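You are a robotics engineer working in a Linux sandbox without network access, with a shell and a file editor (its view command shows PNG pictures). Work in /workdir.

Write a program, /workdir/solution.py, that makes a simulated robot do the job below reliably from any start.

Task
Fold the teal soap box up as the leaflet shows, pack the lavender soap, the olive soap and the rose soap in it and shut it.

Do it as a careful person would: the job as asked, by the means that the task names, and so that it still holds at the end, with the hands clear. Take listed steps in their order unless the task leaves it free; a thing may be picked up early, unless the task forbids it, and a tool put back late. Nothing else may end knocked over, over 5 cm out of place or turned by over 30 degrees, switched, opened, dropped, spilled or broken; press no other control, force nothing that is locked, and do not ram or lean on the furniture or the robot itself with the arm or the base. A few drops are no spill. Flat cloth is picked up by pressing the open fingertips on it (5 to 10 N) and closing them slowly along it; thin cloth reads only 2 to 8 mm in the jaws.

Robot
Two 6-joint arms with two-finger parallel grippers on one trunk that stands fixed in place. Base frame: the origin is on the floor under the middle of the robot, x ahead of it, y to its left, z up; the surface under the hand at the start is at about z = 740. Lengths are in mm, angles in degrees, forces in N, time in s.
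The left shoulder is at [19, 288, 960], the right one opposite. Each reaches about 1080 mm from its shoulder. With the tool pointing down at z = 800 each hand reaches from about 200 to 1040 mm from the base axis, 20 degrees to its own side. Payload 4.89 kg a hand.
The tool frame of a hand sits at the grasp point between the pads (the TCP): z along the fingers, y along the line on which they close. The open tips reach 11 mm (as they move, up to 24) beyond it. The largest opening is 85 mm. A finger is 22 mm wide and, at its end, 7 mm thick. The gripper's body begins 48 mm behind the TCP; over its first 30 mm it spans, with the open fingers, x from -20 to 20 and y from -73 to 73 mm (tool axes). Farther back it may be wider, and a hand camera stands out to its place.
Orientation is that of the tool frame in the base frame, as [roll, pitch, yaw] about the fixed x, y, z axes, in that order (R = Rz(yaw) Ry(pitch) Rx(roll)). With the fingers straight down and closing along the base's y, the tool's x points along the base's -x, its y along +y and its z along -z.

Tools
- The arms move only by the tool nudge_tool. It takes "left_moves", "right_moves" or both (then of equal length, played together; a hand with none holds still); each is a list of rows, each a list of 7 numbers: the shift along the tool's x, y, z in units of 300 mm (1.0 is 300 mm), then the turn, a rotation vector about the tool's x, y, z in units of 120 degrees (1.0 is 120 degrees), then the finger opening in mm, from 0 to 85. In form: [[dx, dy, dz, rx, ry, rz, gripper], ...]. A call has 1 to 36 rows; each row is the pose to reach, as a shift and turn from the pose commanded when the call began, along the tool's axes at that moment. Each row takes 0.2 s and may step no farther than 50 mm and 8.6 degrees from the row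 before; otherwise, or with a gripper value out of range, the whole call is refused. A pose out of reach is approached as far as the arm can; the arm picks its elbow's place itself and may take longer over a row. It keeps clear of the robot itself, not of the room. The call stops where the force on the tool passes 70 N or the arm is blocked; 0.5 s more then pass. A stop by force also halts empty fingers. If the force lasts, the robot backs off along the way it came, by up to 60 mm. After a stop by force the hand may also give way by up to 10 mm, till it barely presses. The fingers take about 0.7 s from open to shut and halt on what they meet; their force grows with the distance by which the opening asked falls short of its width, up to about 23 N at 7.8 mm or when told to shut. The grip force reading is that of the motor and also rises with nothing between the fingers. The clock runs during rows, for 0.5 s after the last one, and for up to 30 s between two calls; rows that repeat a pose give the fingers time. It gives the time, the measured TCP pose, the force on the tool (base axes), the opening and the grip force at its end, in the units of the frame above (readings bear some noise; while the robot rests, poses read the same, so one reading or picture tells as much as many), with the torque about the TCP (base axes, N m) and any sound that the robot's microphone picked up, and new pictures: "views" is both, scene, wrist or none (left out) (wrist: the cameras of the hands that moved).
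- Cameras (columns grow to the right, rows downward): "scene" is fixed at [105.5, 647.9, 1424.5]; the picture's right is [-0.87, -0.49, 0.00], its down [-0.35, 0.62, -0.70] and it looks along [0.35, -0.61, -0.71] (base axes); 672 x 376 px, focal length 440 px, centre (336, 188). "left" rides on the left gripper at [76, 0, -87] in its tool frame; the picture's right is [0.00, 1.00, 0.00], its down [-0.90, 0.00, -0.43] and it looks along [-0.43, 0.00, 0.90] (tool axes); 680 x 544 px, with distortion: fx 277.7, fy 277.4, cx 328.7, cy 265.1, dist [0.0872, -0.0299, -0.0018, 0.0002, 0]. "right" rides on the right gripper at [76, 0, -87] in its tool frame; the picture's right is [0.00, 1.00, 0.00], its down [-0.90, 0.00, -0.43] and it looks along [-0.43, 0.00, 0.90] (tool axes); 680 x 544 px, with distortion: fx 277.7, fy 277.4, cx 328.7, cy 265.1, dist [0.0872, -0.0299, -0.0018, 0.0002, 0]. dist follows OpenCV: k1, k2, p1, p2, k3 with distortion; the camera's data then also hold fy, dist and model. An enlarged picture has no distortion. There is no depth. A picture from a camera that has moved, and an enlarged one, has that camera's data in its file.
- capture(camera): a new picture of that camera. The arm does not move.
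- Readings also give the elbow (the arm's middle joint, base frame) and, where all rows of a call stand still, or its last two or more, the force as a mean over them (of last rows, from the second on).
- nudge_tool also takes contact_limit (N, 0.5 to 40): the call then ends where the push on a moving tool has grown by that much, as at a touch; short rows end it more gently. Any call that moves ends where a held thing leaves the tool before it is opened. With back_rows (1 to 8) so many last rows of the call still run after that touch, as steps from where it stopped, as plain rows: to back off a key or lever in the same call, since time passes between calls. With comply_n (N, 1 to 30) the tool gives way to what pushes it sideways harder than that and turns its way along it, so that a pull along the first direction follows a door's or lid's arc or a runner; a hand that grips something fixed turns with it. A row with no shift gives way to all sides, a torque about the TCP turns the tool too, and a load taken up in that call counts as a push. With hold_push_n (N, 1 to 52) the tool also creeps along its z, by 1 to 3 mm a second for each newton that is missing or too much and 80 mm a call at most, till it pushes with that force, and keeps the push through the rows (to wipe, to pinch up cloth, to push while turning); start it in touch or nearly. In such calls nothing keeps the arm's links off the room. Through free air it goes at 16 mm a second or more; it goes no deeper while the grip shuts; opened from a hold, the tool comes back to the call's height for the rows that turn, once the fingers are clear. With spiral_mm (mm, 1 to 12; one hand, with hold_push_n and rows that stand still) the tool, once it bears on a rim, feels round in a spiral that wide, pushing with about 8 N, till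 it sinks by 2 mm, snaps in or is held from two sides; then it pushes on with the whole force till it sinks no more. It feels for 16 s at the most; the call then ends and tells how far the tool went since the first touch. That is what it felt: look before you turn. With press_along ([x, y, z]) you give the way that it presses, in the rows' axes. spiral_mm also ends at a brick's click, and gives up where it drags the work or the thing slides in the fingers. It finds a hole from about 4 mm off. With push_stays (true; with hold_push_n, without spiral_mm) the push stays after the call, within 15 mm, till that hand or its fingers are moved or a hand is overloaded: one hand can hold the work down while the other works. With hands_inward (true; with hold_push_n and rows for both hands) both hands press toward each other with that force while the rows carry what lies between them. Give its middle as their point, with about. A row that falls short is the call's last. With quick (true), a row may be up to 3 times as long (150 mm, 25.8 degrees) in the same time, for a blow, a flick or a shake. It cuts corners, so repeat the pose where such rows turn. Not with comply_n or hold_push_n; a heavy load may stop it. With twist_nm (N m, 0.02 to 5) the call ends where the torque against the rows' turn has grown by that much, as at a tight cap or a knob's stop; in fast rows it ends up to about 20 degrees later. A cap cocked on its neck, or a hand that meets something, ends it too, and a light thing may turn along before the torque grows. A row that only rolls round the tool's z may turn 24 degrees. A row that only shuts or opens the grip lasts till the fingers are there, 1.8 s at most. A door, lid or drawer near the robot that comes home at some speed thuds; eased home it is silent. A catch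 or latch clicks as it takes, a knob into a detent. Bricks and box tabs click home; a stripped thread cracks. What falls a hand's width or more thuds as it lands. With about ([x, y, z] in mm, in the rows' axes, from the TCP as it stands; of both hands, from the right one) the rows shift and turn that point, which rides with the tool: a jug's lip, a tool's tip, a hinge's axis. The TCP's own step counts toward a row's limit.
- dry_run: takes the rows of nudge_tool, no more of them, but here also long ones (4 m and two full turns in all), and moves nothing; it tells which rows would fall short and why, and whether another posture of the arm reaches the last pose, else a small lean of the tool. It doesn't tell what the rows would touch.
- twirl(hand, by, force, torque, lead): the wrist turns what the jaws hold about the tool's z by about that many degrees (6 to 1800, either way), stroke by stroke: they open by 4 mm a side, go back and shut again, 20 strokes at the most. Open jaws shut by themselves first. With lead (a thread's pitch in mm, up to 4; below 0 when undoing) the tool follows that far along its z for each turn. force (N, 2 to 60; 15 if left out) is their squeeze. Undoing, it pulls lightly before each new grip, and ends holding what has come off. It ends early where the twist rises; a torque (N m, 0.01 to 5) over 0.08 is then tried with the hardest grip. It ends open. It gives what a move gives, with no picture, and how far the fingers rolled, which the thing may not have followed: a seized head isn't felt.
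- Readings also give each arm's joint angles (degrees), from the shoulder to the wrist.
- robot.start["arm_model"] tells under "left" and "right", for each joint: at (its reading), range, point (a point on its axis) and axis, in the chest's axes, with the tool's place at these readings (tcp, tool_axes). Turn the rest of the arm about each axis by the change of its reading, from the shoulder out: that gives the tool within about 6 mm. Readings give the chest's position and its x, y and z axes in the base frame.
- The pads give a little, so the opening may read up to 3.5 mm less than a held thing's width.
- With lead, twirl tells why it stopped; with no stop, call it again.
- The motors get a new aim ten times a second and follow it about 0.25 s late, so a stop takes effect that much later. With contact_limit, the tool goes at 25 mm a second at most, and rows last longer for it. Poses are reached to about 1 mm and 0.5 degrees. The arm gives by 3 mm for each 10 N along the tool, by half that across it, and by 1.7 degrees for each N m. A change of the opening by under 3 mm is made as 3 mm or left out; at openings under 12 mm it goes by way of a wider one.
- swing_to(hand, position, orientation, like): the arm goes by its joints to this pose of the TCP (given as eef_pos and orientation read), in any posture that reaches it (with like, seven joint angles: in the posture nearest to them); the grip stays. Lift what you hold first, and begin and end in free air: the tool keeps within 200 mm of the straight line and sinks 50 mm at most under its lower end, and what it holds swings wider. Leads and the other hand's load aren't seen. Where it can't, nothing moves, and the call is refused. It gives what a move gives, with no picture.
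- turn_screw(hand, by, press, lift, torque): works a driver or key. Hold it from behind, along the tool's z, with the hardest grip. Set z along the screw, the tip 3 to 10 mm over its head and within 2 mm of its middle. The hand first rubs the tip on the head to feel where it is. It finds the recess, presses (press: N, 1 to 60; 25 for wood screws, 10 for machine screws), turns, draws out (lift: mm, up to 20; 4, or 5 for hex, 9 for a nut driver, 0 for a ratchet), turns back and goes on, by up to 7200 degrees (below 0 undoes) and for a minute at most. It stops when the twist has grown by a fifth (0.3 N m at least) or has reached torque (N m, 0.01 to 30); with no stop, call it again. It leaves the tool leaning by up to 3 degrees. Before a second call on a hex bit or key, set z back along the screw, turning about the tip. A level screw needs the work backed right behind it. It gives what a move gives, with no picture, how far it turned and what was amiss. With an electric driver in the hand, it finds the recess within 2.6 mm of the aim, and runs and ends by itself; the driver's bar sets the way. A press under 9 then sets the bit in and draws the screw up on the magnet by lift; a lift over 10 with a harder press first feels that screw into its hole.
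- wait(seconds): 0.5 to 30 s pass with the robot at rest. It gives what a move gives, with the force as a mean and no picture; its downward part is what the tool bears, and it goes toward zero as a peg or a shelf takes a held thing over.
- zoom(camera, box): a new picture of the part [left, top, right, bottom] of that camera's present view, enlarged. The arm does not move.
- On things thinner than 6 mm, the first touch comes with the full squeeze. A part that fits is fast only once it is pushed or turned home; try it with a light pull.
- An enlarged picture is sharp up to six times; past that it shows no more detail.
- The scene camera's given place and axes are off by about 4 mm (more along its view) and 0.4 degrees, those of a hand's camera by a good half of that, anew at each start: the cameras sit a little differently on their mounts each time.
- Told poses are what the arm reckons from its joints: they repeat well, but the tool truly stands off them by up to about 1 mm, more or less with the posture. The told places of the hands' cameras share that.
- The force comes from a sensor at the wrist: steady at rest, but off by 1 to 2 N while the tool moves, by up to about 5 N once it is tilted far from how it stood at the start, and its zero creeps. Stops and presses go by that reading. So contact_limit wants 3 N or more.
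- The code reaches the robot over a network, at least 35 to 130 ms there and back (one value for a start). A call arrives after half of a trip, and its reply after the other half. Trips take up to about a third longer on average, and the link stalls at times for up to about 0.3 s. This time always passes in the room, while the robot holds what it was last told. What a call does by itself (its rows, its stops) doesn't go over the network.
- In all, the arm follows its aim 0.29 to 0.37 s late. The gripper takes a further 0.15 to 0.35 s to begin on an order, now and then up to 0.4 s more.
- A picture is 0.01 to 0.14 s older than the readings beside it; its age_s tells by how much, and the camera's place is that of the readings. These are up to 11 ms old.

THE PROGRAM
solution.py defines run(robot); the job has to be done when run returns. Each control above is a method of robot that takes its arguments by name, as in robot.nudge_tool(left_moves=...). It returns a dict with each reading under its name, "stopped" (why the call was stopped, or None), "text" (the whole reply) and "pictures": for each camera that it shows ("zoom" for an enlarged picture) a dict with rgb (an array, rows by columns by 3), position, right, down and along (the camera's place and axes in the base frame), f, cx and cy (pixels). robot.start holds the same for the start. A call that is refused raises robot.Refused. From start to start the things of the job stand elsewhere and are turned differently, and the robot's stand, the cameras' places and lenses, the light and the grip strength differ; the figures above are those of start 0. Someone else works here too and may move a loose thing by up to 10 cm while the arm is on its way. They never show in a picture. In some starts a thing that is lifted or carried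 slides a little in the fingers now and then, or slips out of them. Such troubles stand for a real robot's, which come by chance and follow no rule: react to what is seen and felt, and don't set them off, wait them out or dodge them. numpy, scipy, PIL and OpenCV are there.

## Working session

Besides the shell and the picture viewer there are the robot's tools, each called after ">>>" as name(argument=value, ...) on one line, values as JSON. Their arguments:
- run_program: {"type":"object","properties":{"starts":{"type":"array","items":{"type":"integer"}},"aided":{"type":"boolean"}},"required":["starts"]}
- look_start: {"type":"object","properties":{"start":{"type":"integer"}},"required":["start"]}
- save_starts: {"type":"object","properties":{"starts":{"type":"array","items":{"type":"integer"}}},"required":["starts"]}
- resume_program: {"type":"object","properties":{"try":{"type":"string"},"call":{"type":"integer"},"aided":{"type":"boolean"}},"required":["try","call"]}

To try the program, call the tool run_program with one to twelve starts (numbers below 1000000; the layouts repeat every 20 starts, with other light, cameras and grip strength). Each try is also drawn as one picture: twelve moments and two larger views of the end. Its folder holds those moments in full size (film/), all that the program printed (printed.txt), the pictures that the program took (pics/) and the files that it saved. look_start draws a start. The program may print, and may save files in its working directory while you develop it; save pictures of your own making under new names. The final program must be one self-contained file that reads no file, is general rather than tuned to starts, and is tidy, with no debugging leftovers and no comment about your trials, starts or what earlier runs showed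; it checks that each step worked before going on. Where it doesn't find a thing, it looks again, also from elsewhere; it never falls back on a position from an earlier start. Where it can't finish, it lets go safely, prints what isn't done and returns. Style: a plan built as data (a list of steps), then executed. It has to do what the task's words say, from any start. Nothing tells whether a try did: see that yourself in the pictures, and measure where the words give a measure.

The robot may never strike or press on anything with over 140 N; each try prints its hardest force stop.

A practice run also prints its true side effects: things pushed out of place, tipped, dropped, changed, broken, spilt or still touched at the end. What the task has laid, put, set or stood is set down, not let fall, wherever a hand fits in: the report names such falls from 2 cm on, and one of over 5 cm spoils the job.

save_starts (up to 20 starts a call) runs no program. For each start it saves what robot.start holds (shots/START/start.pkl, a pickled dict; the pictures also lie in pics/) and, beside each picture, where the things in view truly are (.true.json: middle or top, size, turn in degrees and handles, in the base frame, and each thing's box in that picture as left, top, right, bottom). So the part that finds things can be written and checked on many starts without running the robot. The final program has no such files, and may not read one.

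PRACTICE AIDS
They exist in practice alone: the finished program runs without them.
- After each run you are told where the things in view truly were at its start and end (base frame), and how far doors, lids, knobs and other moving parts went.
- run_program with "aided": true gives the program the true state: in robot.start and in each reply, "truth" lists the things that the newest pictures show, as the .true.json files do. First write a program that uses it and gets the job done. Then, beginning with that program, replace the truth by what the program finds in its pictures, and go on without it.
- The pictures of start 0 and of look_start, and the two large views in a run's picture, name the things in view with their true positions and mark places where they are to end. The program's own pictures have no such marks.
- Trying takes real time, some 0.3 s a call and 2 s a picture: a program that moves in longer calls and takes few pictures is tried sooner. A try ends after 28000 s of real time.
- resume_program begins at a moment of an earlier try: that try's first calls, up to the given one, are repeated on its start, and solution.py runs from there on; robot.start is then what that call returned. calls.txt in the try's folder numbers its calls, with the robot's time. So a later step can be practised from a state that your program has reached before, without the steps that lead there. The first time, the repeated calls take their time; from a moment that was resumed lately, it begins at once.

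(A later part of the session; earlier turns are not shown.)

```bash
cd /workdir && wc -l src/*.py && cat src/d_room.py
```

```text
  156 src/a_head.py
  236 src/b_vision.py
  155 src/c_rig.py
  143 src/d_room.py
  581 src/e_steps.py
  226 src/f_pack.py
   81 src/g_plan.py
 1578 total

# ---------------------------------------------------------------- soaps, and room to work

def soap_outline(pose, spacing=6.0):
    half = SOAP_SIZE[:2] / 2
    corners = half * [(-1, -1), (1, -1), (1, 1), (-1, 1), (-1, -1)]
    sides = [np.linspace(a, b, int(np.linalg.norm(b - a) / spacing)) for a, b in zip(corners, corners[1:])]
    return placed(np.vstack(sides), pose)


def spot_soap(name, views):
    """The pose of a soap that lies flat, from the picture that shows it best; None if none does."""
    ways = polar(np.arange(0, 360, 15.0))
    corners = (SOAP_SIZE[:2] / 2 - 4) * [(-1, -1), (1, -1), (1, 1), (-1, 1)]
    found = []
    for view in views:
        eye = view.camera()[0]
        mask = is_kind(view.kinds(), name) & view.clear
        mask = cv2.morphologyEx(mask.astype(np.uint8), cv2.MORPH_OPEN, np.ones((3, 3)))
        cells = grid(MAP_X, MAP_Y)
        seen = view.read(mask, view.project(np.dstack([cells, np.full(cells.shape[:2], 15.0)])))
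        heaps = cv2.blur(seen.astype(np.float32), (17, 17))
        if heaps.max() < 0.15:
            continue
        middle = cells[np.unravel_index(np.argmax(cv2.GaussianBlur(heaps, (0, 0), 3)), heaps.shape)]
        near = middle + grid(*[np.arange(-60, 60, 0.7)] * 2).reshape(-1, 2)
        points = near[view.read(mask, view.project(np.c_[near, np.full(len(near), 15.0)])) > 0]
        extents = np.percentile(points @ ways, 99.7, axis=0)

        def misfit(values):
            top = placed(corners, values[:3])
            foot = top + (eye[:2] - top) * 11 / (eye[2] - 4)
            return (np.vstack([top, foot]) @ ways).max(0) + 3 + values[3] - extents

        x, y = np.linalg.eigh(np.cov(points.T))[1][:, 1]
        fit = least_squares(misfit, [*points.mean(0), np.degrees(np.arctan2(y, x)), 0])
        error = np.sqrt(np.mean(fit.fun ** 2)) + abs(fit.x[3]) / 2
        if error < 3.0:
            found.append((error + np.linalg.norm(eye - (*middle, 0)) / 150, fit.x[:3]))
    return min(found, key=lambda entry: entry[0])[1] if found else None


def box_rim(box, pose):
    """The box's rim points with the box at that pose."""
    axes, shifts = (part[RIM.panel] for part in panel_frames(pose, box.angles))
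    return np.einsum("nij,nj->ni", axes, RIM.point) + shifts


# What each stage of the work needs round the box.  hands: places with the room wanted there from
# tall things and from soaps.  feet: places where a finger stands on the table.  wrists: places
# where a wrist comes nearest to the robot, with the reach wanted there beyond the least.  A tightly
# folded arm can wedge its fingertips on the table, hence the extra reach where they touch it.
Needs = namedtuple("Needs", "hands feet wrists")
SIDE_NEEDS = {end: Needs(hands=[(160 * sign, 10, 54, 34)], feet=[(162 * sign, 0)], wrists=[(169 * sign, 0, 0)])
              for end, sign in ENDS.items()}
TRAY_NEEDS = Needs(
    hands=[(160, 10, 54, 34), (-160, 10, 54, 34), (145, 104, 50, 30), (-145, 104, 50, 30),
           (145, -104, 50, 30), (-145, -104, 50, 30), (0, -190, 70, 40), (0, -280, 75, 0)],
    feet=[(-166, 0)], wrists=[(-169, 0, 0), (-145, 143, 0), (-145, -143, 0), (0, -176, 100), (0, -337, 0)])
LID_NEEDS = Needs(
    hands=[(110, 170, 40, 0), (120, 250, 50, 0), (110, 360, 60, 0), (0, 400, 80, 0), (0, -200, 75, 0), (60, 0, 65, 0)],
    feet=[(-100, 0), (-100, 120)], wrists=[(-100, 400, 125), (0, 520, 0), (-100, -175, 0)])
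SHUT_NEEDS = Needs(hands=[(0, 300, 75, 0), (0, 400, 80, 0), (0, -200, 75, 0)],
                   feet=[(-100, 0)], wrists=[(0, 400, 0), (0, 520, 0), (0, -260, 0)])
PEDESTALS = np.array([(60, 420), (60, -420)])
LEAST_REACH, EASY_REACH, MOST_REACH = 274, 600, 885
LEAN_REACH = 4.9    # mm by which a wrist moves out for each degree that the hand leans


def reaches(points):
    """How far the left and the right arm have to reach for these points."""
    return np.linalg.norm(points[..., None, :] - PEDESTALS, axis=-1)


def handier(*points):
    """The hand that gets at all these points with more ease."""
    return HANDS[np.argmin(np.abs(reaches(np.array(points)) - EASY_REACH).max(0))]


class Room:
    """The table's near edge, and how far each place on the table is from anything tall."""

    def __init__(self, views, box, soaps):
        maps = kind_maps(views)
        seen = (maps > -2).sum(0)
        bare = (2 * is_kind(maps, "table").sum(0) >= seen) & (seen > 0)
        known = [to_cells(part) for part in panel_corners(box.pose, box.angles)]
        known = cv2.dilate(paint(bare.shape, known), np.ones((5, 5)))
        for pose in soaps.values():
            known |= cv2.dilate(paint(bare.shape, [to_cells(soap_outline(pose))]), np.ones((11, 11)))
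        free = cv2.medianBlur((bare | (known > 0)).astype(np.uint8), 3)
        abreast = np.abs(MAP_Y - box.pose[1]) < 350
        self.edge = MAP_X[np.argmax(free[:, abreast].mean(1) > 0.6)]
        free[MAP_X < self.edge + 20] = 1
        self.distances = cv2.distanceTransform(free, cv2.DIST_L2, 5) * CELL - CELL / 2

    def from_tall(self, points):
        return map_coordinates(self.distances, np.moveaxis(to_cells(points), -1, 0), order=1)

    @staticmethod
    def from_soaps(points, soaps):
        distances = np.full(np.shape(points)[:-1], 500.0)
        for pose in soaps:
            beyond = np.abs((points - pose[:2]) @ turn(UP, pose[2])[:2, :2]) - SOAP_SIZE[:2] / 2
            distances = np.minimum(distances, np.linalg.norm(np.maximum(beyond, 0), axis=-1))
        return distances

    @staticmethod
    def from_pedestals(points):
        return reaches(points).min(-1) - LEAST_REACH

    def shortfall(self, needs, places, yaw, soaps, margin=0.0):
        """By how many mm the hands would be cramped with the box at each of these places."""
        needs = Needs(*map(np.array, needs))
        hands, feet, wrists = (places[..., None, :] + placed(part[:, :2], (0, 0, yaw)) for part in needs)
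        ends = places[..., None, :] + placed([(-85, 0), (85, 0), (-100, 100)], (0, 0, yaw))
        wants = [needs.hands[:, 2] - self.from_tall(hands), needs.hands[:, 3] - self.from_soaps(hands, soaps),
                 self.edge - feet[..., 0], needs.wrists[:, 2] - self.from_pedestals(wrists),
                 reaches(ends).max(-1) - MOST_REACH]
        return np.maximum(np.concatenate(wants, -1).max(-1) + margin, 0)

    def can_slide(self, rim, start, goal, soaps):
        def gap(share):
            points = placed(rim, start + share * (goal - start))
            return min(self.from_tall(points).min(), self.from_soaps(points, soaps).min())

        return gap(1) > 12 and all(gap(share) > min(gap(0) - 2 + 16 * share, 12) for share in np.arange(1, 16) / 16)

    def best_place(self, box, stages, soaps, yaws):
        """The best pose for these stages, the first above all, that the box can be slid to in one go."""
        places = grid(np.arange(340, 700, 4.0), np.arange(-120, 380, 8.0)).reshape(-1, 2)
        costs = np.array([
            sum(self.shortfall(needs, places, yaw, soaps, 12) * weight for needs, weight in zip(stages, (1, 0.2)))
            + 0.02 * np.maximum(places[:, 1] - 120, 0) + 0.2 * max(abs(yaw) - 6, 0)
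            + 0.02 * np.linalg.norm(places - box.pose[:2], axis=1) + 0.03 * abs(yaw - box.pose[2]) for yaw in yaws])
        rim = box_rim(box, (0, 0, 0))[::4, :2]
        for index in np.argsort(costs, axis=None)[:40000:2]:
            row, column = np.unravel_index(index, costs.shape)
            goal = np.array([*places[column], yaws[row]])
            if self.can_slide(rim, box.pose, goal, soaps):
                return goal
        return box.pose
```

```bash
cd /workdir && cat src/e_steps.py
```

```text
# ---------------------------------------------------------------- the job's state, and looking

AGREEMENT = 0.62


class Job:
    def __init__(self, robot):
        self.rig, self.box = Rig(robot), Box()
        self.room, self.soaps = None, {}

    def lookout(self, hand):
        """Where a hand is clear of the box and its camera overlooks it."""
        angles = self.box.angles
        if hand == "right":
            y, z = -160, 230
        elif angles["back wall"] > 15 and angles["lid"] < 70:
            y, z = 200, 280
        else:
            y, z = 290 if angles["inner wall"] > 60 else 200, 230
        return Way((0, y, z), crosswise(hand, 15))

    def park(self, *hands):
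        self.rig.frame = self.box.pose
        for hand in hands:
            if self.rig.tip(hand)[2] < 100:
                self.rig.lift(hand, 110)
        self.rig.move_both({hand: [self.lookout(hand)] for hand in hands}, step=40, rest=2)

    def cramped(self, needs, pose=None, margin=0.0):
        x, y, yaw = self.box.pose if pose is None else pose
        return self.room.shortfall(needs, np.array([x, y]), yaw, self.soaps.values(), margin)

    def standing_sides(self):
        return [end for end in ("far", "near") if self.box.angles[f"{end} side"] >= 82]

    def adopt(self, box, views):
        if box.agreement(views) < AGREEMENT:
            raise Trouble("the box does not look as expected")
        self.box.become(box)
        self.rig.frame = box.pose

    def look(self, *hands, crease=None):
        """Fit the box to new pictures and measure a crease that has just been worked on."""
        views = [self.rig.view(hand) for hand in hands]
        box = self.box.measured(views, crease) if crease else self.box.varied()
        box.fit(views)
        if crease and np.abs(box.pose - self.box.pose).max() > 1.2:
            box = box.measured(views, crease)
        self.adopt(box, views)
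        return views

    def find_box(self, *creases):
        """Search for the box when it may have moved, and measure creases that are in doubt."""
        self.park(*HANDS)
        views = [self.rig.view(hand) for hand in HANDS]
        box = search_box(self.box, views).measured(views, *creases)
        if box.agreement(views) < 0.8:
            views += self.overview((self.box.pose[0],))
            box = search_box(box, views).measured(views, *creases)
            self.park(*HANDS)
        self.adopt(box, views)
        self.note_soaps(views)

    def note_soaps(self, views):
        spotted = {name: spot_soap(name, views) for name in SOAPS}
        self.soaps.update({name: pose for name, pose in spotted.items() if pose is not None})
        return spotted

    def overview(self, stations):
        """Pictures from high over the table, with the hands at these distances from the robot."""
        rig, views = self.rig, []
        rig.frame = BASE_FRAME
        rig.move_both({hand: [Way((*rig.tip(hand)[:2], 450))] for hand in HANDS}, step=40)
        for x in stations:
            rig.move_both({"left": [Way((x, 260, 450), fingers_down())],
                           "right": [Way((x, -200, 450), fingers_down())]}, step=40, rest=2)
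            views += [rig.view(hand) for hand in HANDS]
        return views

    def hold(self, hand, x, y, lean=25, force=28):
        """Pin the box to the table with one hand's fingertips."""
        rig = self.rig
        here = rig.tip(hand)
        if here[2] < 20 and np.linalg.norm(here[:2] - (x, y)) < 8:
            return rig.press(hand, force)
        height = 25 if here[2] < 20 and np.linalg.norm(here[:2] - (x, y)) < 50 else 100
        if here[2] < height:
            rig.lift(hand, height)
        rig.move(hand, Way((x, y, height), crosswise(hand, lean), 0))
        if rig.feel(hand, Way((x, y, 4 + lean / 6)), limit=7, step=5) and rig.tip(hand)[2] > 14:
            raise Trouble("something lies where the box is to be held")
        rig.press(hand, force)


def survey(job):
    """Find the blank, the soaps and the free table, and calibrate the cameras on the blank."""
    rig, box = job.rig, job.box
    rig.mounts.update({hand: np.zeros(6) for hand in HANDS})
    views = job.overview((440, 640))
    box.become(search_box(box, views))
    if box.agreement(views) < 0.3:
        raise Trouble("the blank is not to be seen")
    rig.frame = box.pose
    rig.move_both({hand: [Way((40, 30 + 190 * OWN_SIDE[hand], 280), fingers_down())] for hand in HANDS},
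                  step=40, rest=2)
    views += [rig.view(hand) for hand in HANDS]
    job.park(*HANDS)
    views += [rig.view(hand) for hand in HANDS]
    box.fit(views, leeway=50, mounts=rig.mounts)
    if min(box.agreement(views[:4]), box.agreement(views[4:])) < 0.7:
        raise Trouble("the pictures of the blank disagree")
    job.note_soaps(views)
    job.room = Room(views, box, job.soaps)


def slide_by_side(job, end, goal):
    """Pinch a standing side and steer the box by it, with the other hand keeping its distance."""
    rig, start = job.rig, job.box.pose
    hand = handier(*(placed((101.5 * ENDS[end], 0), pose) for pose in (start, goal)))
    handle = Way((101.5 * ENDS[end], -10, 27), crosswise(hand))
    rig.frame = BASE_FRAME
    rig.move(hand, at_pose(handle, start, 60, 22), at_pose(handle, start, 35))
    if rig.feel(hand, at_pose(handle, start), limit=6, step=5):
        return
    rig.move(hand, Way(opening=0), rest=4)
    poses = [start, *np.linspace(start, goal, 12)]
    rig.move_both({hand: [at_pose(handle, pose, 1.5) for pose in poses],
                   OTHER[hand]: [at_pose(job.lookout(OTHER[hand]), pose) for pose in poses]}, step=10, rest=2)
    log("   slid", hand, goal, rig.gap(hand), rig.force(hand))
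    rig.move(hand, Way(opening=22), rest=3)


def slide_under_finger(job, goal):
    rig = job.rig
    job.hold("right", 0, 45, lean=0, force=10)
    height = rig.tip("right")[2]
    rig.frame = goal
    rig.move("right", Way((0, 45, height)), step=4, rest=2, hold_push_n=10, may_stop=True)


def make_room(job, *stages):
    """Slide the box to where the hands can get at it in these stages of the work."""
    box, handles = job.box, job.standing_sides()

    def awkward(pose):
        return (sum(job.cramped(needs, pose, 6) * weight for needs, weight in zip(stages, (1, 0.2)))
                + 0.3 * max(abs(pose[2]) - 9, 0) * bool(handles))

    job.find_box()
    for _ in range(4):
        yaws = np.arange(-33, 34, 3.0) if handles else box.pose[2:]
        goal = job.room.best_place(box, stages, job.soaps.values(), yaws)
        if awkward(box.pose) <= awkward(goal) + 1:
            break
        if handles:
            slide_by_side(job, handles[0], goal)
        else:
            slide_under_finger(job, goal)
        box.pose = goal
        job.find_box()
        log("   got", box.pose, np.array([job.cramped(n) for n in stages]))
    if job.cramped(stages[0]) > 15:
        raise Trouble("there is no room to work round the box")


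# ---------------------------------------------------------------- folding

# The section of two shut fingertips across their pads: (out from the middle, up from the tip).
TIP_SECTION = np.array([(0, 0), (6, 0), (11, 6), (12.5, 9)])
SET_PER_DEGREE = 0.63
CREASE_SECONDS = 8
FIRM = 42


def section(origin, out):
    """Turns (distance out from a crease, height) into a point of the box frame."""
    return lambda distance, height: np.array([*np.add(origin, np.multiply(out, distance)), height])


def bear_on_edge(rig, hand, at, start, axes, push):
    """Touch the table just outside a flat panel and creep up against its cut edge.  Gives the
    table's height and the distance aimed at, which is None if the push does not build up."""
    outward = at(1, 0) - at(0, 0)
    rig.move(hand, Way(at(start, np.clip(rig.tip(hand)[2], 20, 90)), axes, 0), Way(at(start, 20)))
    heights = (10, 6, 3, 2, 1, 0, -1, -2, -3, -4, -5)
    touched = rig.feel(hand, *(Way(at(start, height)) for height in heights), step=5)
    floor = rig.tip(hand)[2]
    if not touched or floor > 4:
        raise Trouble("the table beside the panel is not where it should be")
    aim, height = start - 4, floor - 0.5
    for _ in range(10 if floor < 1.2 else 0):
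        rig.move(hand, Way(at(aim, height)), step=0.5, rest=2)
        force = rig.force(hand)
        if force @ outward > push - 1.5:
            return floor, aim
        if rig.tip(hand)[2] > floor + 1.8 and force[2] > 2:
            break
        aim -= np.clip((push - force @ outward) / 2.6, 0.6, 2.5)
        height += np.clip((2 - force[2]) / 3.3, -0.3, 0.4)
    return floor, None


def prise(rig, hand, at, length, axes, angle, linger):
    """Lift a flat panel off the table by pushing on its cut edge along the arc that it takes."""
    outward = at(1, 0) - at(0, 0)

    def arc(angle, overlap):
        cos, sin = polar(angle)
        return Way(at(edge - length + (length - overlap) * cos, floor + (length - overlap) * sin))

    for extra in (0, 2, 4):
        floor, aim = bear_on_edge(rig, hand, at, length + 9 + 2 * extra, axes, 12 + extra)
        edge = (rig.tip(hand) - at(0, 0)) @ outward
        log("   edge %.1f floor %.1f z %.1f aim %s"%(edge-length,floor,rig.tip(hand)[2],aim and round(aim-length,1)),rig.force(hand))
        if aim is None and rig.tip(hand)[2] < 1.2:
            return    # the panel stands up already and has given way
        if aim is None:
            rig.lift(hand, 20)
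            continue
        rig.move(hand, *(arc(a, edge - aim) for a in np.arange(2.5, angle + 1, 2.5)), rest=2)
        lifted = rig.force(hand) @ outward > 3.5
        log("   arc",rig.force(hand))
        if lifted:
            rig.wait(linger)
        rig.move(hand, *map(arc, np.linspace(angle, 10, 8), np.linspace(edge - aim, -8, 8)),
                 Way(at(length + 22, 8)), step=8)
        if lifted:
            return
    raise Trouble("the fingertips slip off the panel's edge")


def behind_panel(at, length, angle):
    """The way of the shut fingers that holds a panel at that angle from outside."""
    along, normal = polar(angle), polar(angle - 90)
    if angle <= 90:
        return Way(at(12.5 + length * along[0] + HALF_CARD * along[1], max(3.5, length * along[1] - 16.6)))
    corners = TIP_SECTION[1:] * (-1, 1)
    contact = (0, HALF_CARD) + (length - 11.5) * along + HALF_CARD * normal
    return Way(at(*(contact - corners[np.argmin(corners @ normal)])))


def push_over(rig, hand, at, length, axes, angle, linger):
    """Push a panel that already stands off the table to that angle, and let it spring back."""
    if rig.tip(hand)[2] > 30:
        rig.move(hand, Way(at(length + 22, 90), axes, 0), Way(at(length + 22, 8)))
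    rig.move(hand, Way(at(length + 22, 3.5)), *(behind_panel(at, length, a) for a in np.linspace(15, angle, 20)),
             step=8, rest=2)
    if linger:
        rig.wait(linger)
    rig.move(hand, *(behind_panel(at, length, a) for a in np.linspace(angle, 0.4 * angle, 8)), step=12)


def stand_up(job, hand, name, station, axes, bend, wanted, linger=CREASE_SECONDS):
    """Overbend a panel until it rests within the wanted range of angles."""
    panel = PANELS[name]
    at = section(panel.hinge + station * np.abs(panel.out[::-1]), panel.out)
    length = ((panel.outline - panel.hinge) @ panel.out).max()
    for _ in range(4):
        if job.box.angles[name] >= wanted[0]:
            break
        if job.box.angles[name] < wanted[0] - 25:
            prise(job.rig, hand, at, length, axes, 60, linger=3)
        push_over(job.rig, hand, at, length, axes, bend, linger)
        job.park(hand)
        job.look(hand, crease=name)
        short = wanted[0] - job.box.angles[name]
        if 0 < short < 25:
            bend = min(bend + (short + 2) / SET_PER_DEGREE, 172)
    if not wanted[0] - 3 <= job.box.angles[name] <= wanted[1]:
        raise Trouble(f"the {name} rests at {job.box.angles[name]:.0f} degrees")


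def fold_side(job, count):
    """See to it that so many sides stand; the one with more room round it goes first."""
    standing = job.standing_sides()
    if len(standing) >= count:
        return
    end = min((end for end in ("far", "near") if end not in standing), key=lambda end: job.cramped(SIDE_NEEDS[end]))
    log("   ", end, job.box.pose, [round(float(job.cramped(n))) for n in SIDE_NEEDS.values()], job.room.edge)
    if job.cramped(SIDE_NEEDS[end]) > 3:
        make_room(job, SIDE_NEEDS[end])
    hand = handier(placed((155 * ENDS[end], 0), job.box.pose))
    log("   ", hand, reaches(placed((155 * ENDS[end], 0), job.box.pose)))
    arms_cross = (hand, end) == ("right", "near")
    job.hold(OTHER[hand], -20 * ENDS[end], -30 * OWN_SIDE[hand], lean=36 if arms_cross else 25, force=FIRM)
    job.look(hand)
    job.box.angles.update({f"{end} front ear": -14.0, f"{end} back ear": -14.0})
    stand_up(job, hand, f"{end} side", 10 * OWN_SIDE[hand], crosswise(hand), 160, (85, 110))


def fold_ear(job, end, row):
    """Sweep an ear inward with one finger and pinch it toward its side to set the crease."""
    rig, name = job.rig, f"{end} {row} ear"
    hand = "left" if row == "back" else "right"
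    sign, row_sign = ENDS[end], OWN_SIDE[hand]

    def way(pad, along, opening, height=12):
        return Way((sign * (101.5 + pad + opening / 2), row_sign * (68.2 + along), height),
                   crosswise(hand, 8), opening)

    if rig.tip(hand)[2] < 100:
        job.park(hand)
    job.hold(OTHER[hand], -20 * sign, -30 * row_sign)
    job.look(hand, crease=name)
    gap = 22
    for _ in range(3):
        if job.box.angles[name] >= 80:
            break
        outside = 30 + 0.9 * max(0, -job.box.angles[name])
        rig.move(hand, way(outside, 36, 0, 90), way(outside, 36, 0))
        rig.move(hand, way(10, 36, 0), way(-8, 32, 20), way(-20, 22, 40), way(-28, 10, 55), way(-30, -5, 55),
                 way(-28, -18, 55), way(-24, -28, 50), step=6)
        rig.move(hand, *map(way, np.linspace(-24, 2 - gap, 5)[1:], [-28] * 4, np.linspace(50, gap, 5)[1:]), rest=3)
        rig.wait(CREASE_SECONDS)
        rig.move(hand, way(-24, -26, 34), way(-30, -15, 42), way(-32, 0, 48), way(-32, 15, 50), way(-30, 30, 50),
                 step=8)
        job.park(hand)
        job.look(hand, crease=name)
        gap -= 3 if job.box.angles[name] > 60 else 0
    if not 75 <= job.box.angles[name] <= 108:
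        raise Trouble(f"the {name} rests at {job.box.angles[name]:.0f} degrees")


def raise_front_wall(job):
    """Lift the inner wall off the table, push the front wall upright by it and crease its top."""
    rig, box = job.rig, job.box
    job.hold("left", 0, 0, force=FIRM)
    job.look("right")
    if box.angles["front wall"] + box.angles["wall top"] < 17:
        prise(rig, "right", section((0, -117.3), (0, -1)), 50, fingers_down(), 65, CREASE_SECONDS)
        rig.lift("right", 60)

    def way(distance, height):
        return Way((0, -81 - distance, height - 5.5), crosswise("right", 30), 0)

    def arc(angles):
        return [way(*(60.5 * polar(angle) + (0, HALF_CARD))) for angle in angles]

    rig.move("right", way(113, 50), way(108, 12))
    rig.move("right", way(88, 12), way(73, 16), *arc(np.linspace(24, 105, 11)), step=5, rest=2)
    # The heel of the fingertips, just beyond the wall's narrow top, sets the crease before it.
    rig.move("right", way(-28, 69), way(-28, 49), step=1.5, rest=2)
    peek(job, "heel", only=FRONT)
    rig.wait(CREASE_SECONDS)
    rig.move("right", way(-24, 69), *arc((90, 75, 60, 45)), way(68, 50), step=8)
    job.park(*HANDS)
    box.angles.update({"wall top": 50.0, "inner wall": 12.0})
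    job.look(*HANDS, crease="front wall")
    if not 35 < box.angles["front wall"] < 75:
        raise Trouble("the front wall has not come up")


def astride(y, height, opening=48):
    """The way of the right fingers astride the front wall, with the pad of the inner one at y."""
    return Way((0, y - opening / 2, height), fingers_down(), opening)


def lay_inner_wall_over(job):
    """Push the front wall upright by the inner wall, and that on and down, with one finger."""
    rig = job.rig
    front, top, inner = (job.box.angles[name] for name in FRONT)

    def finger(front, top, inner, distance):
        normal = polar(270 - front - top - inner)
        contact = ((-71.5, HALF_CARD) + 45.1 * polar(180 - front) + 6.6 * polar(180 - front - top)
                   + distance * polar(180 - front - top - inner) + HALF_CARD * normal)
        return contact - TIP_SECTION[np.argmin(TIP_SECTION @ normal)]

    def pinching(inner):
        y, z = finger(90, 90, inner, 28 + inner / 90 * 8)
        return astride(y, z, max(y + 73 + 8 * max(0, (50 - inner) / 30), 15))

    y, z = finger(min(35, front - 12), top, inner, 28)
    rig.move("right", astride(y - 10, 130), astride(y - 10, z))
    rig.move("right", *(astride(*finger(a, top + a / 8, inner + 5, 29)) for a in np.linspace(45, 90, 7)),
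             step=5, rest=2)
    peek(job, "up", only=FRONT)
    rig.move("right", *(astride(*finger(90, b, inner + 8, 28)) for b in np.linspace(top + 17, 90, 6)), step=4, rest=2)
    peek(job, "flat", only=FRONT)
    rig.move("right", *map(pinching, np.linspace(inner + 18, 70, 6)), step=2, rest=3)


def tuck_inner_wall(job):
    """Sweep the inner wall down over the ears with one finger while the other backs the front wall."""
    rig, box = job.rig, job.box
    if box.angles["front wall"] > 84:
        return
    job.hold("left", 0, 45, lean=32)
    job.look("right")
    lay_inner_wall_over(job)
    peek(job, "15", only=FRONT)
    # The tabs now scrape over the base: a fresh, low pinch that does not bear down lets them pass.
    for _ in range(3):
        rig.move("right", astride(-48, 12, 27), astride(-48, 7.5, 27), step=2, rest=3)
        for pinch in ((-53, 8, 21), (-57, 9, 17), (-61, 10, 12), (-65, 10.5, 8), (-68.2, 10, 0)):
            rig.move("right", astride(*pinch), step=2, rest=3)
        tucked = rig.gap("right") < 11.5
        log("   tuck gap", rig.gap("right"), rig.force("right"))
        peek(job, "pinched", only=FRONT)
        jammed = rig.gap("right") > 20
        rig.move("right", Way(opening=85) if jammed else astride(-53, 10, 30), rest=4)
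        if tucked or jammed:
            break
    job.park("right")
    if not tucked:
        raise Trouble("the inner wall has not gone in")
    box.angles.update({"front wall": 90.0, "wall top": 77.0, "inner wall": 102.0,
                       **{f"{end} {part}": 89.5 for end in ENDS for part in ("side", "front ear")}})
    job.look("right")


def click_tabs(job):
    """Press the top of the front wall until both tabs have clicked into their slots."""
    rig = job.rig
    for x, force in ((0, 20), (-55, 28), (55, 28), (0, 40)):
        rig.move("right", Way((x, -68, 90), crosswise("right"), 0), Way((x, -68, 55)))
        rig.press("right", force, stays=False, rest=12)
        rig.lift("right", 90)
        if rig.clicks >= 2:
            break
    job.box.angles.update({"front wall": 89.5, "wall top": 87.0, "inner wall": 92.0})
    job.park(*HANDS)
    job.look(*HANDS)
    if rig.clicks < 2:
        raise Trouble("the tabs have not clicked home")


def hold_front(job):
    """Pin the tray by the top of its front wall, which leaves the room over it to the left hand."""
    job.rig.move("right", Way((0, -62, 100), crosswise("right", 40), 0), Way((0, -61, 57)))
    job.rig.press("right", 20)


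def start_back_crease(job):
    """Pin the back wall and tip the tray toward it, so that the lid comes off the table."""
    rig, box = job.rig, job.box
    hinge = np.array([0, 71.5, HALF_CARD])

    def way(angle, opening=0, rise=0.0):
        tilt = turn((-1, 0, 0), angle)
        return Way(hinge + tilt @ ((-101.5, 0, 27 + rise) - hinge), tilt @ crosswise("right", 35), opening)

    if box.angles["back wall"] > 15:
        return
    job.hold("left", 0, 100, lean=42, force=24)
    job.look("right")
    rig.move("right", way(0, 22, 80), way(0, 22, 35))
    if rig.feel("right", way(0, 22), limit=6, step=5):
        raise Trouble("the fingers do not get astride the side")
    rig.move("right", way(0), rest=4)
    peek(job, "grip %.1f" % rig.gap("right"), hand="left")
    rig.move("right", *map(way, np.linspace(3, 50, 16)), rest=2)
    log("   tipped", rig.force("right"), rig.force("left"))
    rig.wait(6)
    rig.move("right", *map(way, np.linspace(47, 22, 8)), rest=2)
    job.park("left")
    rig.move("right", *map(way, np.linspace(20, 0, 11)), rest=2)
    log("   down", rig.force("right"))
    rig.move("right", way(0, 22), rest=3)
    box.angles["back wall"] = 25.0
    job.park(*HANDS)
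    job.look(*HANDS, crease="back wall")
    if box.angles["back wall"] <= 15:
        raise Trouble("the lid has not come off the table")


def raise_back_wall(job):
    """Push the lid upright from behind to set the back wall's crease."""
    rig, box = job.rig, job.box
    at, length = section((0, 71.5), (0, 1)), 215

    def behind(angle):
        lean = np.interp(angle, (30, 100), (42, 20))
        return Way(at(*(length - 13) * polar(angle) + (8, 0)), crosswise("left", lean), 0)

    start_back_crease(job)
    job.hold("right", 0, -15)
    job.look("left")
    rig.move("left", Way(at(length + 45, 200), crosswise("left", 42), 0), Way(at(length + 35, 40)))
    rig.move("left", *map(behind, np.linspace(12, 101, 23)), rest=2)
    peek(job, "up")
    rig.wait(CREASE_SECONDS)
    rig.move("left", *map(behind, np.linspace(101, 38, 12)), Way(at(length + 10, 130)), Way(at(length + 10, 220)))
    box.angles["back wall"] = 45.0
    job.park(*HANDS)
    job.look(*HANDS, crease="back wall")
    if box.angles["back wall"] < 35:
        raise Trouble("the back wall has not come up")


def with_panel(angles, name, tip, axes, opening):
    """A way that is given in the flat blank, carried along with a panel as the creases are folded."""
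    spin, shift = (part[list(PANELS).index(name)] for part in panel_frames(BASE_FRAME, angles))
    return Way(spin @ tip + shift, spin @ axes, opening)


def bend_in_pinch(job, name, tip, axes, bend, sink=0.0):
    """Pinch a panel of the raised lid and turn it about its crease, the lid sinking so far meanwhile."""
    rig, angles = job.rig, job.box.angles
    now, rest = angles[name], SET_PER_DEGREE * bend - 5

    def way(angle, opening=0, off=0.0):
        sunk = angles["back wall"] - sink * np.clip((angle - rest) / (bend - rest), 0, 1)
        return with_panel({**angles, name: angle, "back wall": sunk}, name, tip - off * axes[:, 2], axes, opening)

    rig.move("left", way(now, 30, 100), way(now, 30, 40))
    rig.move("left", way(now, 30), step=10)
    rig.move("left", way(now), rest=4)
    peek(job, "grip %.1f" % rig.gap("left"), only=(name, "lid", "flap", "back wall"))
    try:
        rig.move("left", *map(way, np.linspace(now, bend, 24)), rest=2)
        peek(job, "bent %.1f" % rig.gap("left"), only=(name, "lid", "flap", "back wall"))
        rig.wait(CREASE_SECONDS)
        rig.move("left", *map(way, np.linspace(bend, rest, 10)), rest=1)
    finally:
        rig.move("left", Way(opening=24), rest=3)
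        rig.move("left", Way(rig.tip("left") - 80 * rig.axes("left")[:, 2]))


def fold_wing(job, end):
    """Turn a wing up in a pinch, then squeeze it toward the lid so that it rests at a right angle."""
    rig, angles, name, sign = job.rig, job.box.angles, f"{end} wing", ENDS[end]
    axes = turn(UP, -22 * sign) @ fingers_down(0, 90)

    def way(out, front, behind, off=0.0):
        tip = np.array([sign * (106 + out), 207, (front - behind) / 2])
        return with_panel(angles, "lid", tip - off * axes[:, 2], axes, front + behind)

    job.hold("right", 0, -15, force=FIRM)
    job.look("left")
    if angles[name] < 55:
        bend_in_pinch(job, name, np.array([sign * 125, 205, 0]), axes, 120)
        job.park("left")
        job.look("left", crease=name)
    bend = 153
    for _ in range(3):
        if not 55 <= angles[name] < 88:
            break
        sweep = [way(*(26 * polar(angle)), np.interp(angle, (118, 145), (9, 2))) for angle in np.linspace(95, bend, 6)]
        rig.move("left", way(26, 26, 10, 100), way(26, 26, 10, 40))
        rig.move("left", way(26, 26, 10), way(8, 26, 10), step=10)
        rig.move("left", *sweep, step=3, rest=3)
        peek(job, "squeezed %.1f" % rig.gap("left"), only=(name, "lid", "flap", "back wall"))
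        rig.wait(CREASE_SECONDS)
        rig.move("left", *sweep[::-1], way(18, 26, 10), step=5)
        rig.move("left", way(18, 26, 10, 80))
        job.park("left")
        job.look("left", crease=name)
        bend += np.clip((90 - angles[name]) / SET_PER_DEGREE, 0, 8)
    if not 85 <= angles[name] <= 115:
        raise Trouble(f"the {name} rests at {angles[name]:.0f} degrees")


def crease_flap(job):
    """The flap is only bent to a right angle: what spring is left in it holds the lid shut."""
    angles = job.box.angles
    job.park("right")
    hold_front(job)
    job.look("left")
    if angles["flap"] < 38:
        bend_in_pinch(job, "flap", np.array([20, 264, 0]), fingers_down(0, 90), 90, sink=8)
    job.park(*HANDS)
    job.look(*HANDS, crease="flap")
    if not 35 <= angles["flap"] <= 75:
        raise Trouble(f"the flap rests at {angles['flap']:.0f} degrees")


def under_lid(back, lid, distance, lean):
    """The way of the left fingertips against the lid's outer face, that far from its crease."""
    normal = polar(back + lid - 90)
    stand_off = HALF_CARD + 4 + 7 * abs(polar(-lean) @ normal) - 4 * (polar(90 - lean) @ normal)
    spot = (71.5, HALF_CARD) + 45.2 * polar(back) + distance * polar(back + lid) + stand_off * normal
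    return Way((0, *spot), crosswise("left", lean), 0)


def raise_lid(lid):
    """The ways that take the lid, from behind, up to where the back wall stands."""
    return [Way((0, 300, 45), crosswise("left", 45), 0), Way((0, 255, 42)),
            *(under_lid(back, lid + 3, 108, np.interp(back + lid, (45, 90, 130), (45, 25, 42)))
              for back in np.linspace(30, 90, 9))]
```

```bash
cd /workdir && cat src/f_pack.py src/g_plan.py
```

```text
# ---------------------------------------------------------------- packing

# A grip in the soap's frame: spin 90 takes it by its length, spin 0 by its width.
Grip = namedtuple("Grip", "tip axes span")
FLOOR = 2 * HALF_CARD


def relative(pose, frame):
    """A soap's pose in that frame, with the smaller of the two turns that describe it."""
    return np.array([*(pose[:2] - frame[:2]) @ turn(UP, frame[2])[:2, :2], (pose[2] - frame[2] + 90) % 180 - 90])


def slot_pose(box, slot):
    return np.array([*placed((slot, 1.5), box.pose), box.pose[2] + 90])


def in_box(box, pose):
    return (np.abs(relative(pose, box.pose)[:2]) < (100, 68)).all()


def obstacles(job, name):
    """Points on the box and on the other soaps, in the base frame with heights from the table."""
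    rim = box_rim(job.box, job.box.pose)
    others = [soap_outline(pose) for other, pose in job.soaps.items() if other != name]
    return np.vstack([rim, (rim * (1, 1, 0.5))[rim[:, 2] < 50],
                      *(np.c_[outline, np.full(len(outline), SOAP_SIZE[2] + FLOOR)] for outline in others)])


def locate_soap(job, name):
    """Bring the open right hand over a soap and look, until it is seen to lie still there."""
    rig = job.rig
    for _ in range(6):
        if name not in job.soaps:
            job.park(*HANDS)
            job.note_soaps([rig.view(hand) for hand in HANDS])
        if name not in job.soaps:
            job.note_soaps(job.overview((380, 520, 660)))
            job.park(*HANDS)
            continue
        expected = job.soaps.pop(name)
        rig.frame = np.array([*expected[:2], job.box.pose[2]])
        lean = np.clip((12 - Room.from_pedestals(expected[:2])) / LEAN_REACH, 0, 30)
        outward = np.subtract(expected[:2], PEDESTALS[1])
        tilt = turn(np.cross(UP, (*outward / np.linalg.norm(outward), 0)) @ turn(UP, rig.frame[2]), lean)
        rig.move("right", Way((0, 0, 140), tilt @ fingers_down(), 82), step=35, rest=2)
        seen = job.note_soaps([rig.view("right")])[name]
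        if seen is not None and np.linalg.norm(seen[:2] - expected[:2]) < 20:
            return seen
    raise Trouble(f"the {name} soap is not to be found")


def choose_grip(job, name, pose, bottom):
    """The plainest grip for which the open hand has room: upright and by the length if it can be."""
    spin_to_base = turn(UP, pose[2])
    points = (obstacles(job, name) - (*pose[:2], 0)) @ spin_to_base
    camera_side = placed((-1, -0.3), (0, 0, job.box.pose[2] - pose[2]))
    choices = []
    for (spin, span), pitch, height in product(((90, SOAP_SIZE[0]), (0, SOAP_SIZE[1])), range(-30, 31, 10), (2, 6)):
        axes = max((fingers_down(spin + flip) for flip in (0, 180)), key=lambda axes: axes[:2, 0] @ camera_side)
        axes = axes @ turn((0, 1, 0), pitch)
        tip = (bottom + height + 11 * abs(polar(pitch)[1])) * UP
        across, along, beyond = ((points - tip) @ axes).T
        clear = np.max([np.abs(across) - np.interp(-beyond, (37, 59), (11, 20)), beyond,
                        np.abs(along) - span / 2 - 6 - np.interp(-beyond, (0, 6, 37, 45), (7, 12.5, 13, 30))], 0).min()
        wrist = pose[:2] - (spin_to_base @ axes[:, 2])[:2] * np.degrees(LEAN_REACH)
        room = min(clear, Room.from_pedestals(wrist), 2)
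        choices.append((10 * room - abs(pitch) / 5 - height / 2 + spin / 9, Grip(tip, axes, span)))
    return max(choices, key=lambda choice: choice[0])[1]


def free_place(job, name, pose):
    """A place on the table near that pose at which a soap can be taken in any way."""
    places = grid(MAP_X[::3], MAP_Y[::3]).reshape(-1, 2)
    places = places[np.linalg.norm(places - pose[:2], axis=1) < 330]
    crowding = np.linalg.norm(places[:, None] - obstacles(job, name)[None, ::4, :2], axis=2).min(1)
    room = np.min([crowding - 85, job.room.from_tall(places) - 100, Room.from_pedestals(places) - 20,
                   places[:, 0] - job.room.edge - 70, -(places - job.box.pose[:2]) @ polar(job.box.pose[2] + 90)], 0)
    best = np.argmax(10 * np.minimum(room, 0) - np.linalg.norm(places - pose[:2], axis=1))
    return np.array([*places[best], pose[2]])


def carry_ways(job, name, grip, start, goal):
    """Ways that keep a soap low, yet clear of what is ahead even if it sags in the fingers."""
    points = obstacles(job, name)
    poses = np.linspace(start, goal, 2 + int(np.linalg.norm(goal[:2] - start[:2]) / 15))
    tops = [points[Room.from_soaps(points[:, :2], [pose]) < 20, 2].max(initial=-4) for pose in poses]
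    rises = np.maximum.accumulate(maximum_filter1d(tops, 5)) + 22
    return [at_pose(grip, pose, rise) for pose, rise in zip(poses, rises)]


def lower(rig):
    """Lower what the right hand holds until it rests.  Gives the height of the fingertips."""
    x, y, _ = rig.tip("right")
    rig.feel("right", Way((x, y, -2)), limit=5, step=4)
    return rig.tip("right")[2]


def release(rig, opening):
    rig.move("right", Way(opening=opening), rest=3)
    rig.lift("right", 70)


def move_soap(job, name, pose, slot):
    """Take a soap to its slot or, if it cannot be taken by its length, to a free place.
    Tells whether it was set down."""
    rig, box = job.rig, job.box
    grip = choose_grip(job, name, pose, FLOOR * in_box(box, pose))
    goal = slot_pose(box, slot)
    facing = np.degrees(np.arctan2(-grip.axes[1, 0], -grip.axes[0, 0]))
    goal[2] = pose[2] + (box.pose[2] - pose[2] - facing + 180) % 360 - 180
    if grip.span != SOAP_SIZE[0] or grip.axes[2, 2] > -0.99:
        goal = free_place(job, name, pose)
    ways = carry_ways(job, name, grip, pose, goal)
    log("   grip",pose,grip.tip,grip.span,"%.2f"%grip.axes[2,2],goal)

    def holds():
        return abs(rig.gap("right") - grip.span) < 5

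    rig.frame = BASE_FRAME
    rig.move("right", at_pose(grip, pose, 100, grip.span + 13), at_pose(grip, pose, 55), step=35)
    if rig.feel("right", at_pose(grip, pose, 1), limit=6, step=5):
        log("   blocked",rig.tip("right"))
        rig.lift("right", 100)
        return False
    rig.move("right", at_pose(grip, pose, opening=grip.span - 8), rest=5)
    log("   held",rig.gap("right"),rig.force("right"))
    if holds():
        rig.move("right", *ways, rest=1, may_stop=True)
        log("   carried",rig.gap("right"),rig.force("right"),rig.tip("right"),rig.reply["stopped"])
    if holds() and lower(rig) > grip.tip[2] + 20:
        log("   high",rig.tip("right"))
        rig.lift("right", 75)
        rig.move("right", at_pose(grip, pose, 73), may_stop=True)
        lower(rig)
    log("   down",rig.tip("right")[2])
    set_down = holds()
    job.soaps[name] = np.array([*rig.tip("right")[:2], goal[2]])
    release(rig, grip.span + 8)
    return set_down


def pack(job, name, slot):
    """Put a soap in its slot; one that slips, or lands askew, is looked for and taken again."""
    set_down = True
    for _ in range(8):
        job.park("right")
        job.note_soaps(job.look(*HANDS))
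        pose = locate_soap(job, name)
        off = relative(pose, slot_pose(job.box, slot))
        log("   soap",off)
        if set_down and (np.abs(off) < (11, 6, 7)).all():
            return
        set_down = move_soap(job, name, pose, slot)
    raise Trouble(f"the {name} soap does not get to its place")


SLOTS = dict(zip(SOAPS, (-57, 0, 57)))


def check_soaps(job):
    for name, slot in SLOTS.items():
        pack(job, name, slot)


# ---------------------------------------------------------------- shutting

LID_TOP = 47.9


def lower_lid(job):
    """Bring the lid down with the left hand while the right steers the flap in behind the front wall."""
    rig, box = job.rig, job.box

    def lid_at(rise):
        return under_lid(90.5, 89.5 - rise, 64 + rise / 10, 42)

    def guide(y, height):
        return Way((0, y - 11, height), crosswise("right"), 0)

    hold_front(job)
    lid = max(box.angles["lid"], 0)
    rig.move("left", raise_lid(lid)[0])
    rig.move("left", *raise_lid(lid)[1:], under_lid(90.5, max(lid, 12), 95, 32), under_lid(90.5, max(lid, 24), 75, 40),
             lid_at(min(55, 90 - lid)), lid_at(45), step=10, rest=2)
    peek(job, "45")
    rig.lift("right", 75)
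    rig.move("right", Way((0, -125, 80)), guide(-105, 80))
    rig.move("left", lid_at(38), lid_at(32), lid_at(27), step=5, rest=2)
    peek(job, "27")
    rig.move("right", guide(-85, 72), guide(-70, 65), guide(-59, 60), step=6, rest=2)
    peek(job, "tuck")
    rig.move_both({"left": [lid_at(23), lid_at(19)], "right": [guide(-59, 51), guide(-59, 50.5)]}, step=2, rest=2)
    peek(job, "19")
    rig.move("left", lid_at(15), lid_at(11), step=1.5, rest=2)
    peek(job, "11")
    rig.move("right", guide(-90, 60), Way((0, -130, 120)), step=10)
    peek(job, "off")
    rig.move("left", lid_at(5), lid_at(1.5), step=1.5, rest=3)
    peek(job, "0")
    rig.move("left", Way(rig.tip("left") + 10 * UP), step=3)
    box.angles.update({"back wall": 87.5, "lid": 92.5, "flap": 87.0})
    job.park(*HANDS)
    job.look(*HANDS)


def shut(job):
    """Shut the lid, press its front level with the walls and see that it stays there."""
    rig, box = job.rig, job.box

    def ajar():
        return 180 - box.angles["back wall"] - box.angles["lid"]

    job.park(*HANDS)
    job.look(*HANDS)
    if ajar() > 14:
        lower_lid(job)
    rig.move("right", Way((0, -44, 120), crosswise("right"), 0), Way((0, -44, 85)))
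    blocked = rig.feel("right", Way((0, -44, 58)), Way((0, -44, LID_TOP - 1.5)), limit=12)
    peek(job, "pressed")
    job.park("right")
    rig.wait(15)
    job.look(*HANDS, crease="lid")
    if blocked or ajar() > 7:
        raise Trouble("the lid does not stay shut")


# ---------------------------------------------------------------- the plan

# creases are those in doubt when the step goes wrong; needs is the room it wants round the box.
Step = namedtuple("Step", "title action arguments creases needs", defaults=((), (), None))
SIDES = ("near side", "far side")
PLAN = [
    Step("look over the table", survey),
    Step("fold one side up", fold_side, (1,), SIDES),
    Step("slide the blank by that side to where there is room", make_room, (TRAY_NEEDS, LID_NEEDS)),
    Step("fold the other side up", fold_side, (2,), SIDES, TRAY_NEEDS),
    *(Step(f"fold the {end} {row} ear in", fold_ear, (end, row), [f"{end} {row} ear"], TRAY_NEEDS)
      for end, row in (("near", "back"), ("far", "back"), ("far", "front"), ("near", "front"))),
    Step("raise the front wall", raise_front_wall, (), FRONT[:2], TRAY_NEEDS),
    Step("tuck the inner wall in over the ears", tuck_inner_wall, (), FRONT),
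    Step("click the tabs home", click_tabs),
    Step("make room for the work on the lid", make_room, (LID_NEEDS,)),
    Step("raise the back wall", raise_back_wall, (), ["back wall", "lid"], LID_NEEDS),
    *(Step(f"fold the {end} wing in", fold_wing, (end,), [f"{end} wing"], LID_NEEDS) for end in ("far", "near")),
    Step("crease the flap", crease_flap, (), ["flap"], LID_NEEDS),
    *(Step(f"pack the {name} soap", pack, (name, slot)) for name, slot in SLOTS.items()),
    Step("see that all soaps lie in their places", check_soaps),
    Step("shut the lid", shut, (), ["back wall", "lid", "flap"], SHUT_NEEDS),
]
ATTEMPTS = 4


def let_go(job):
    """Set down a soap that is held, release any card and take both hands up."""
    rig = job.rig
    rig.frame = job.box.pose
    for hand in HANDS:
        rig.aim[hand] = rig.measured(hand)
        if rig.gap(hand) > rig.opening[hand] + 1.5:
            if hand == "right" and rig.gap(hand) > SOAP_SIZE[1] - 5:
                lower(rig)
            rig.move(hand, Way(opening=min(rig.gap(hand) + 12, 85)), rest=4, may_stop=True)
    for hand in sorted(HANDS, key=lambda hand: rig.force(hand)[2]):
        if rig.tip(hand)[2] < 180:
            try:
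                rig.lift(hand, 200)
            except Trouble:
                away = turn((-1, 0, 0), 15 * OWN_SIDE[hand]) @ rig.axes(hand)
                rig.move(hand, Way(rig.tip(hand) + 3 * UP, away), may_stop=True)
                rig.lift(hand, 200)


def recover(job, step):
    """Find out how things stand after a step has gone wrong."""
    let_go(job)
    if job.room:
        job.find_box(*step.creases)
    if step.needs and job.cramped(step.needs) > 5:
        make_room(job, step.needs)


def carry_out(job, step):
    for attempt in range(ATTEMPTS):
        try:
            if attempt:
                recover(job, step)
            step.action(job, *step.arguments)
            return True
        except (Trouble, job.rig.robot.Refused) as trouble:
            print(f"{step.title}: {trouble}")
            log("TROUBLE", trouble)
    return False


def run(robot):
    job = Job(robot)
    for index, step in enumerate(PLAN):
        if not carry_out(job, step):
            try:
                let_go(job)
            except (Trouble, robot.Refused) as trouble:
                print(f"the hands could not be taken clear: {trouble}")
            print("Not done:", "; ".join(step.title for step in PLAN[index:]))
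            return
    print("The box is folded, packed and shut.")
```

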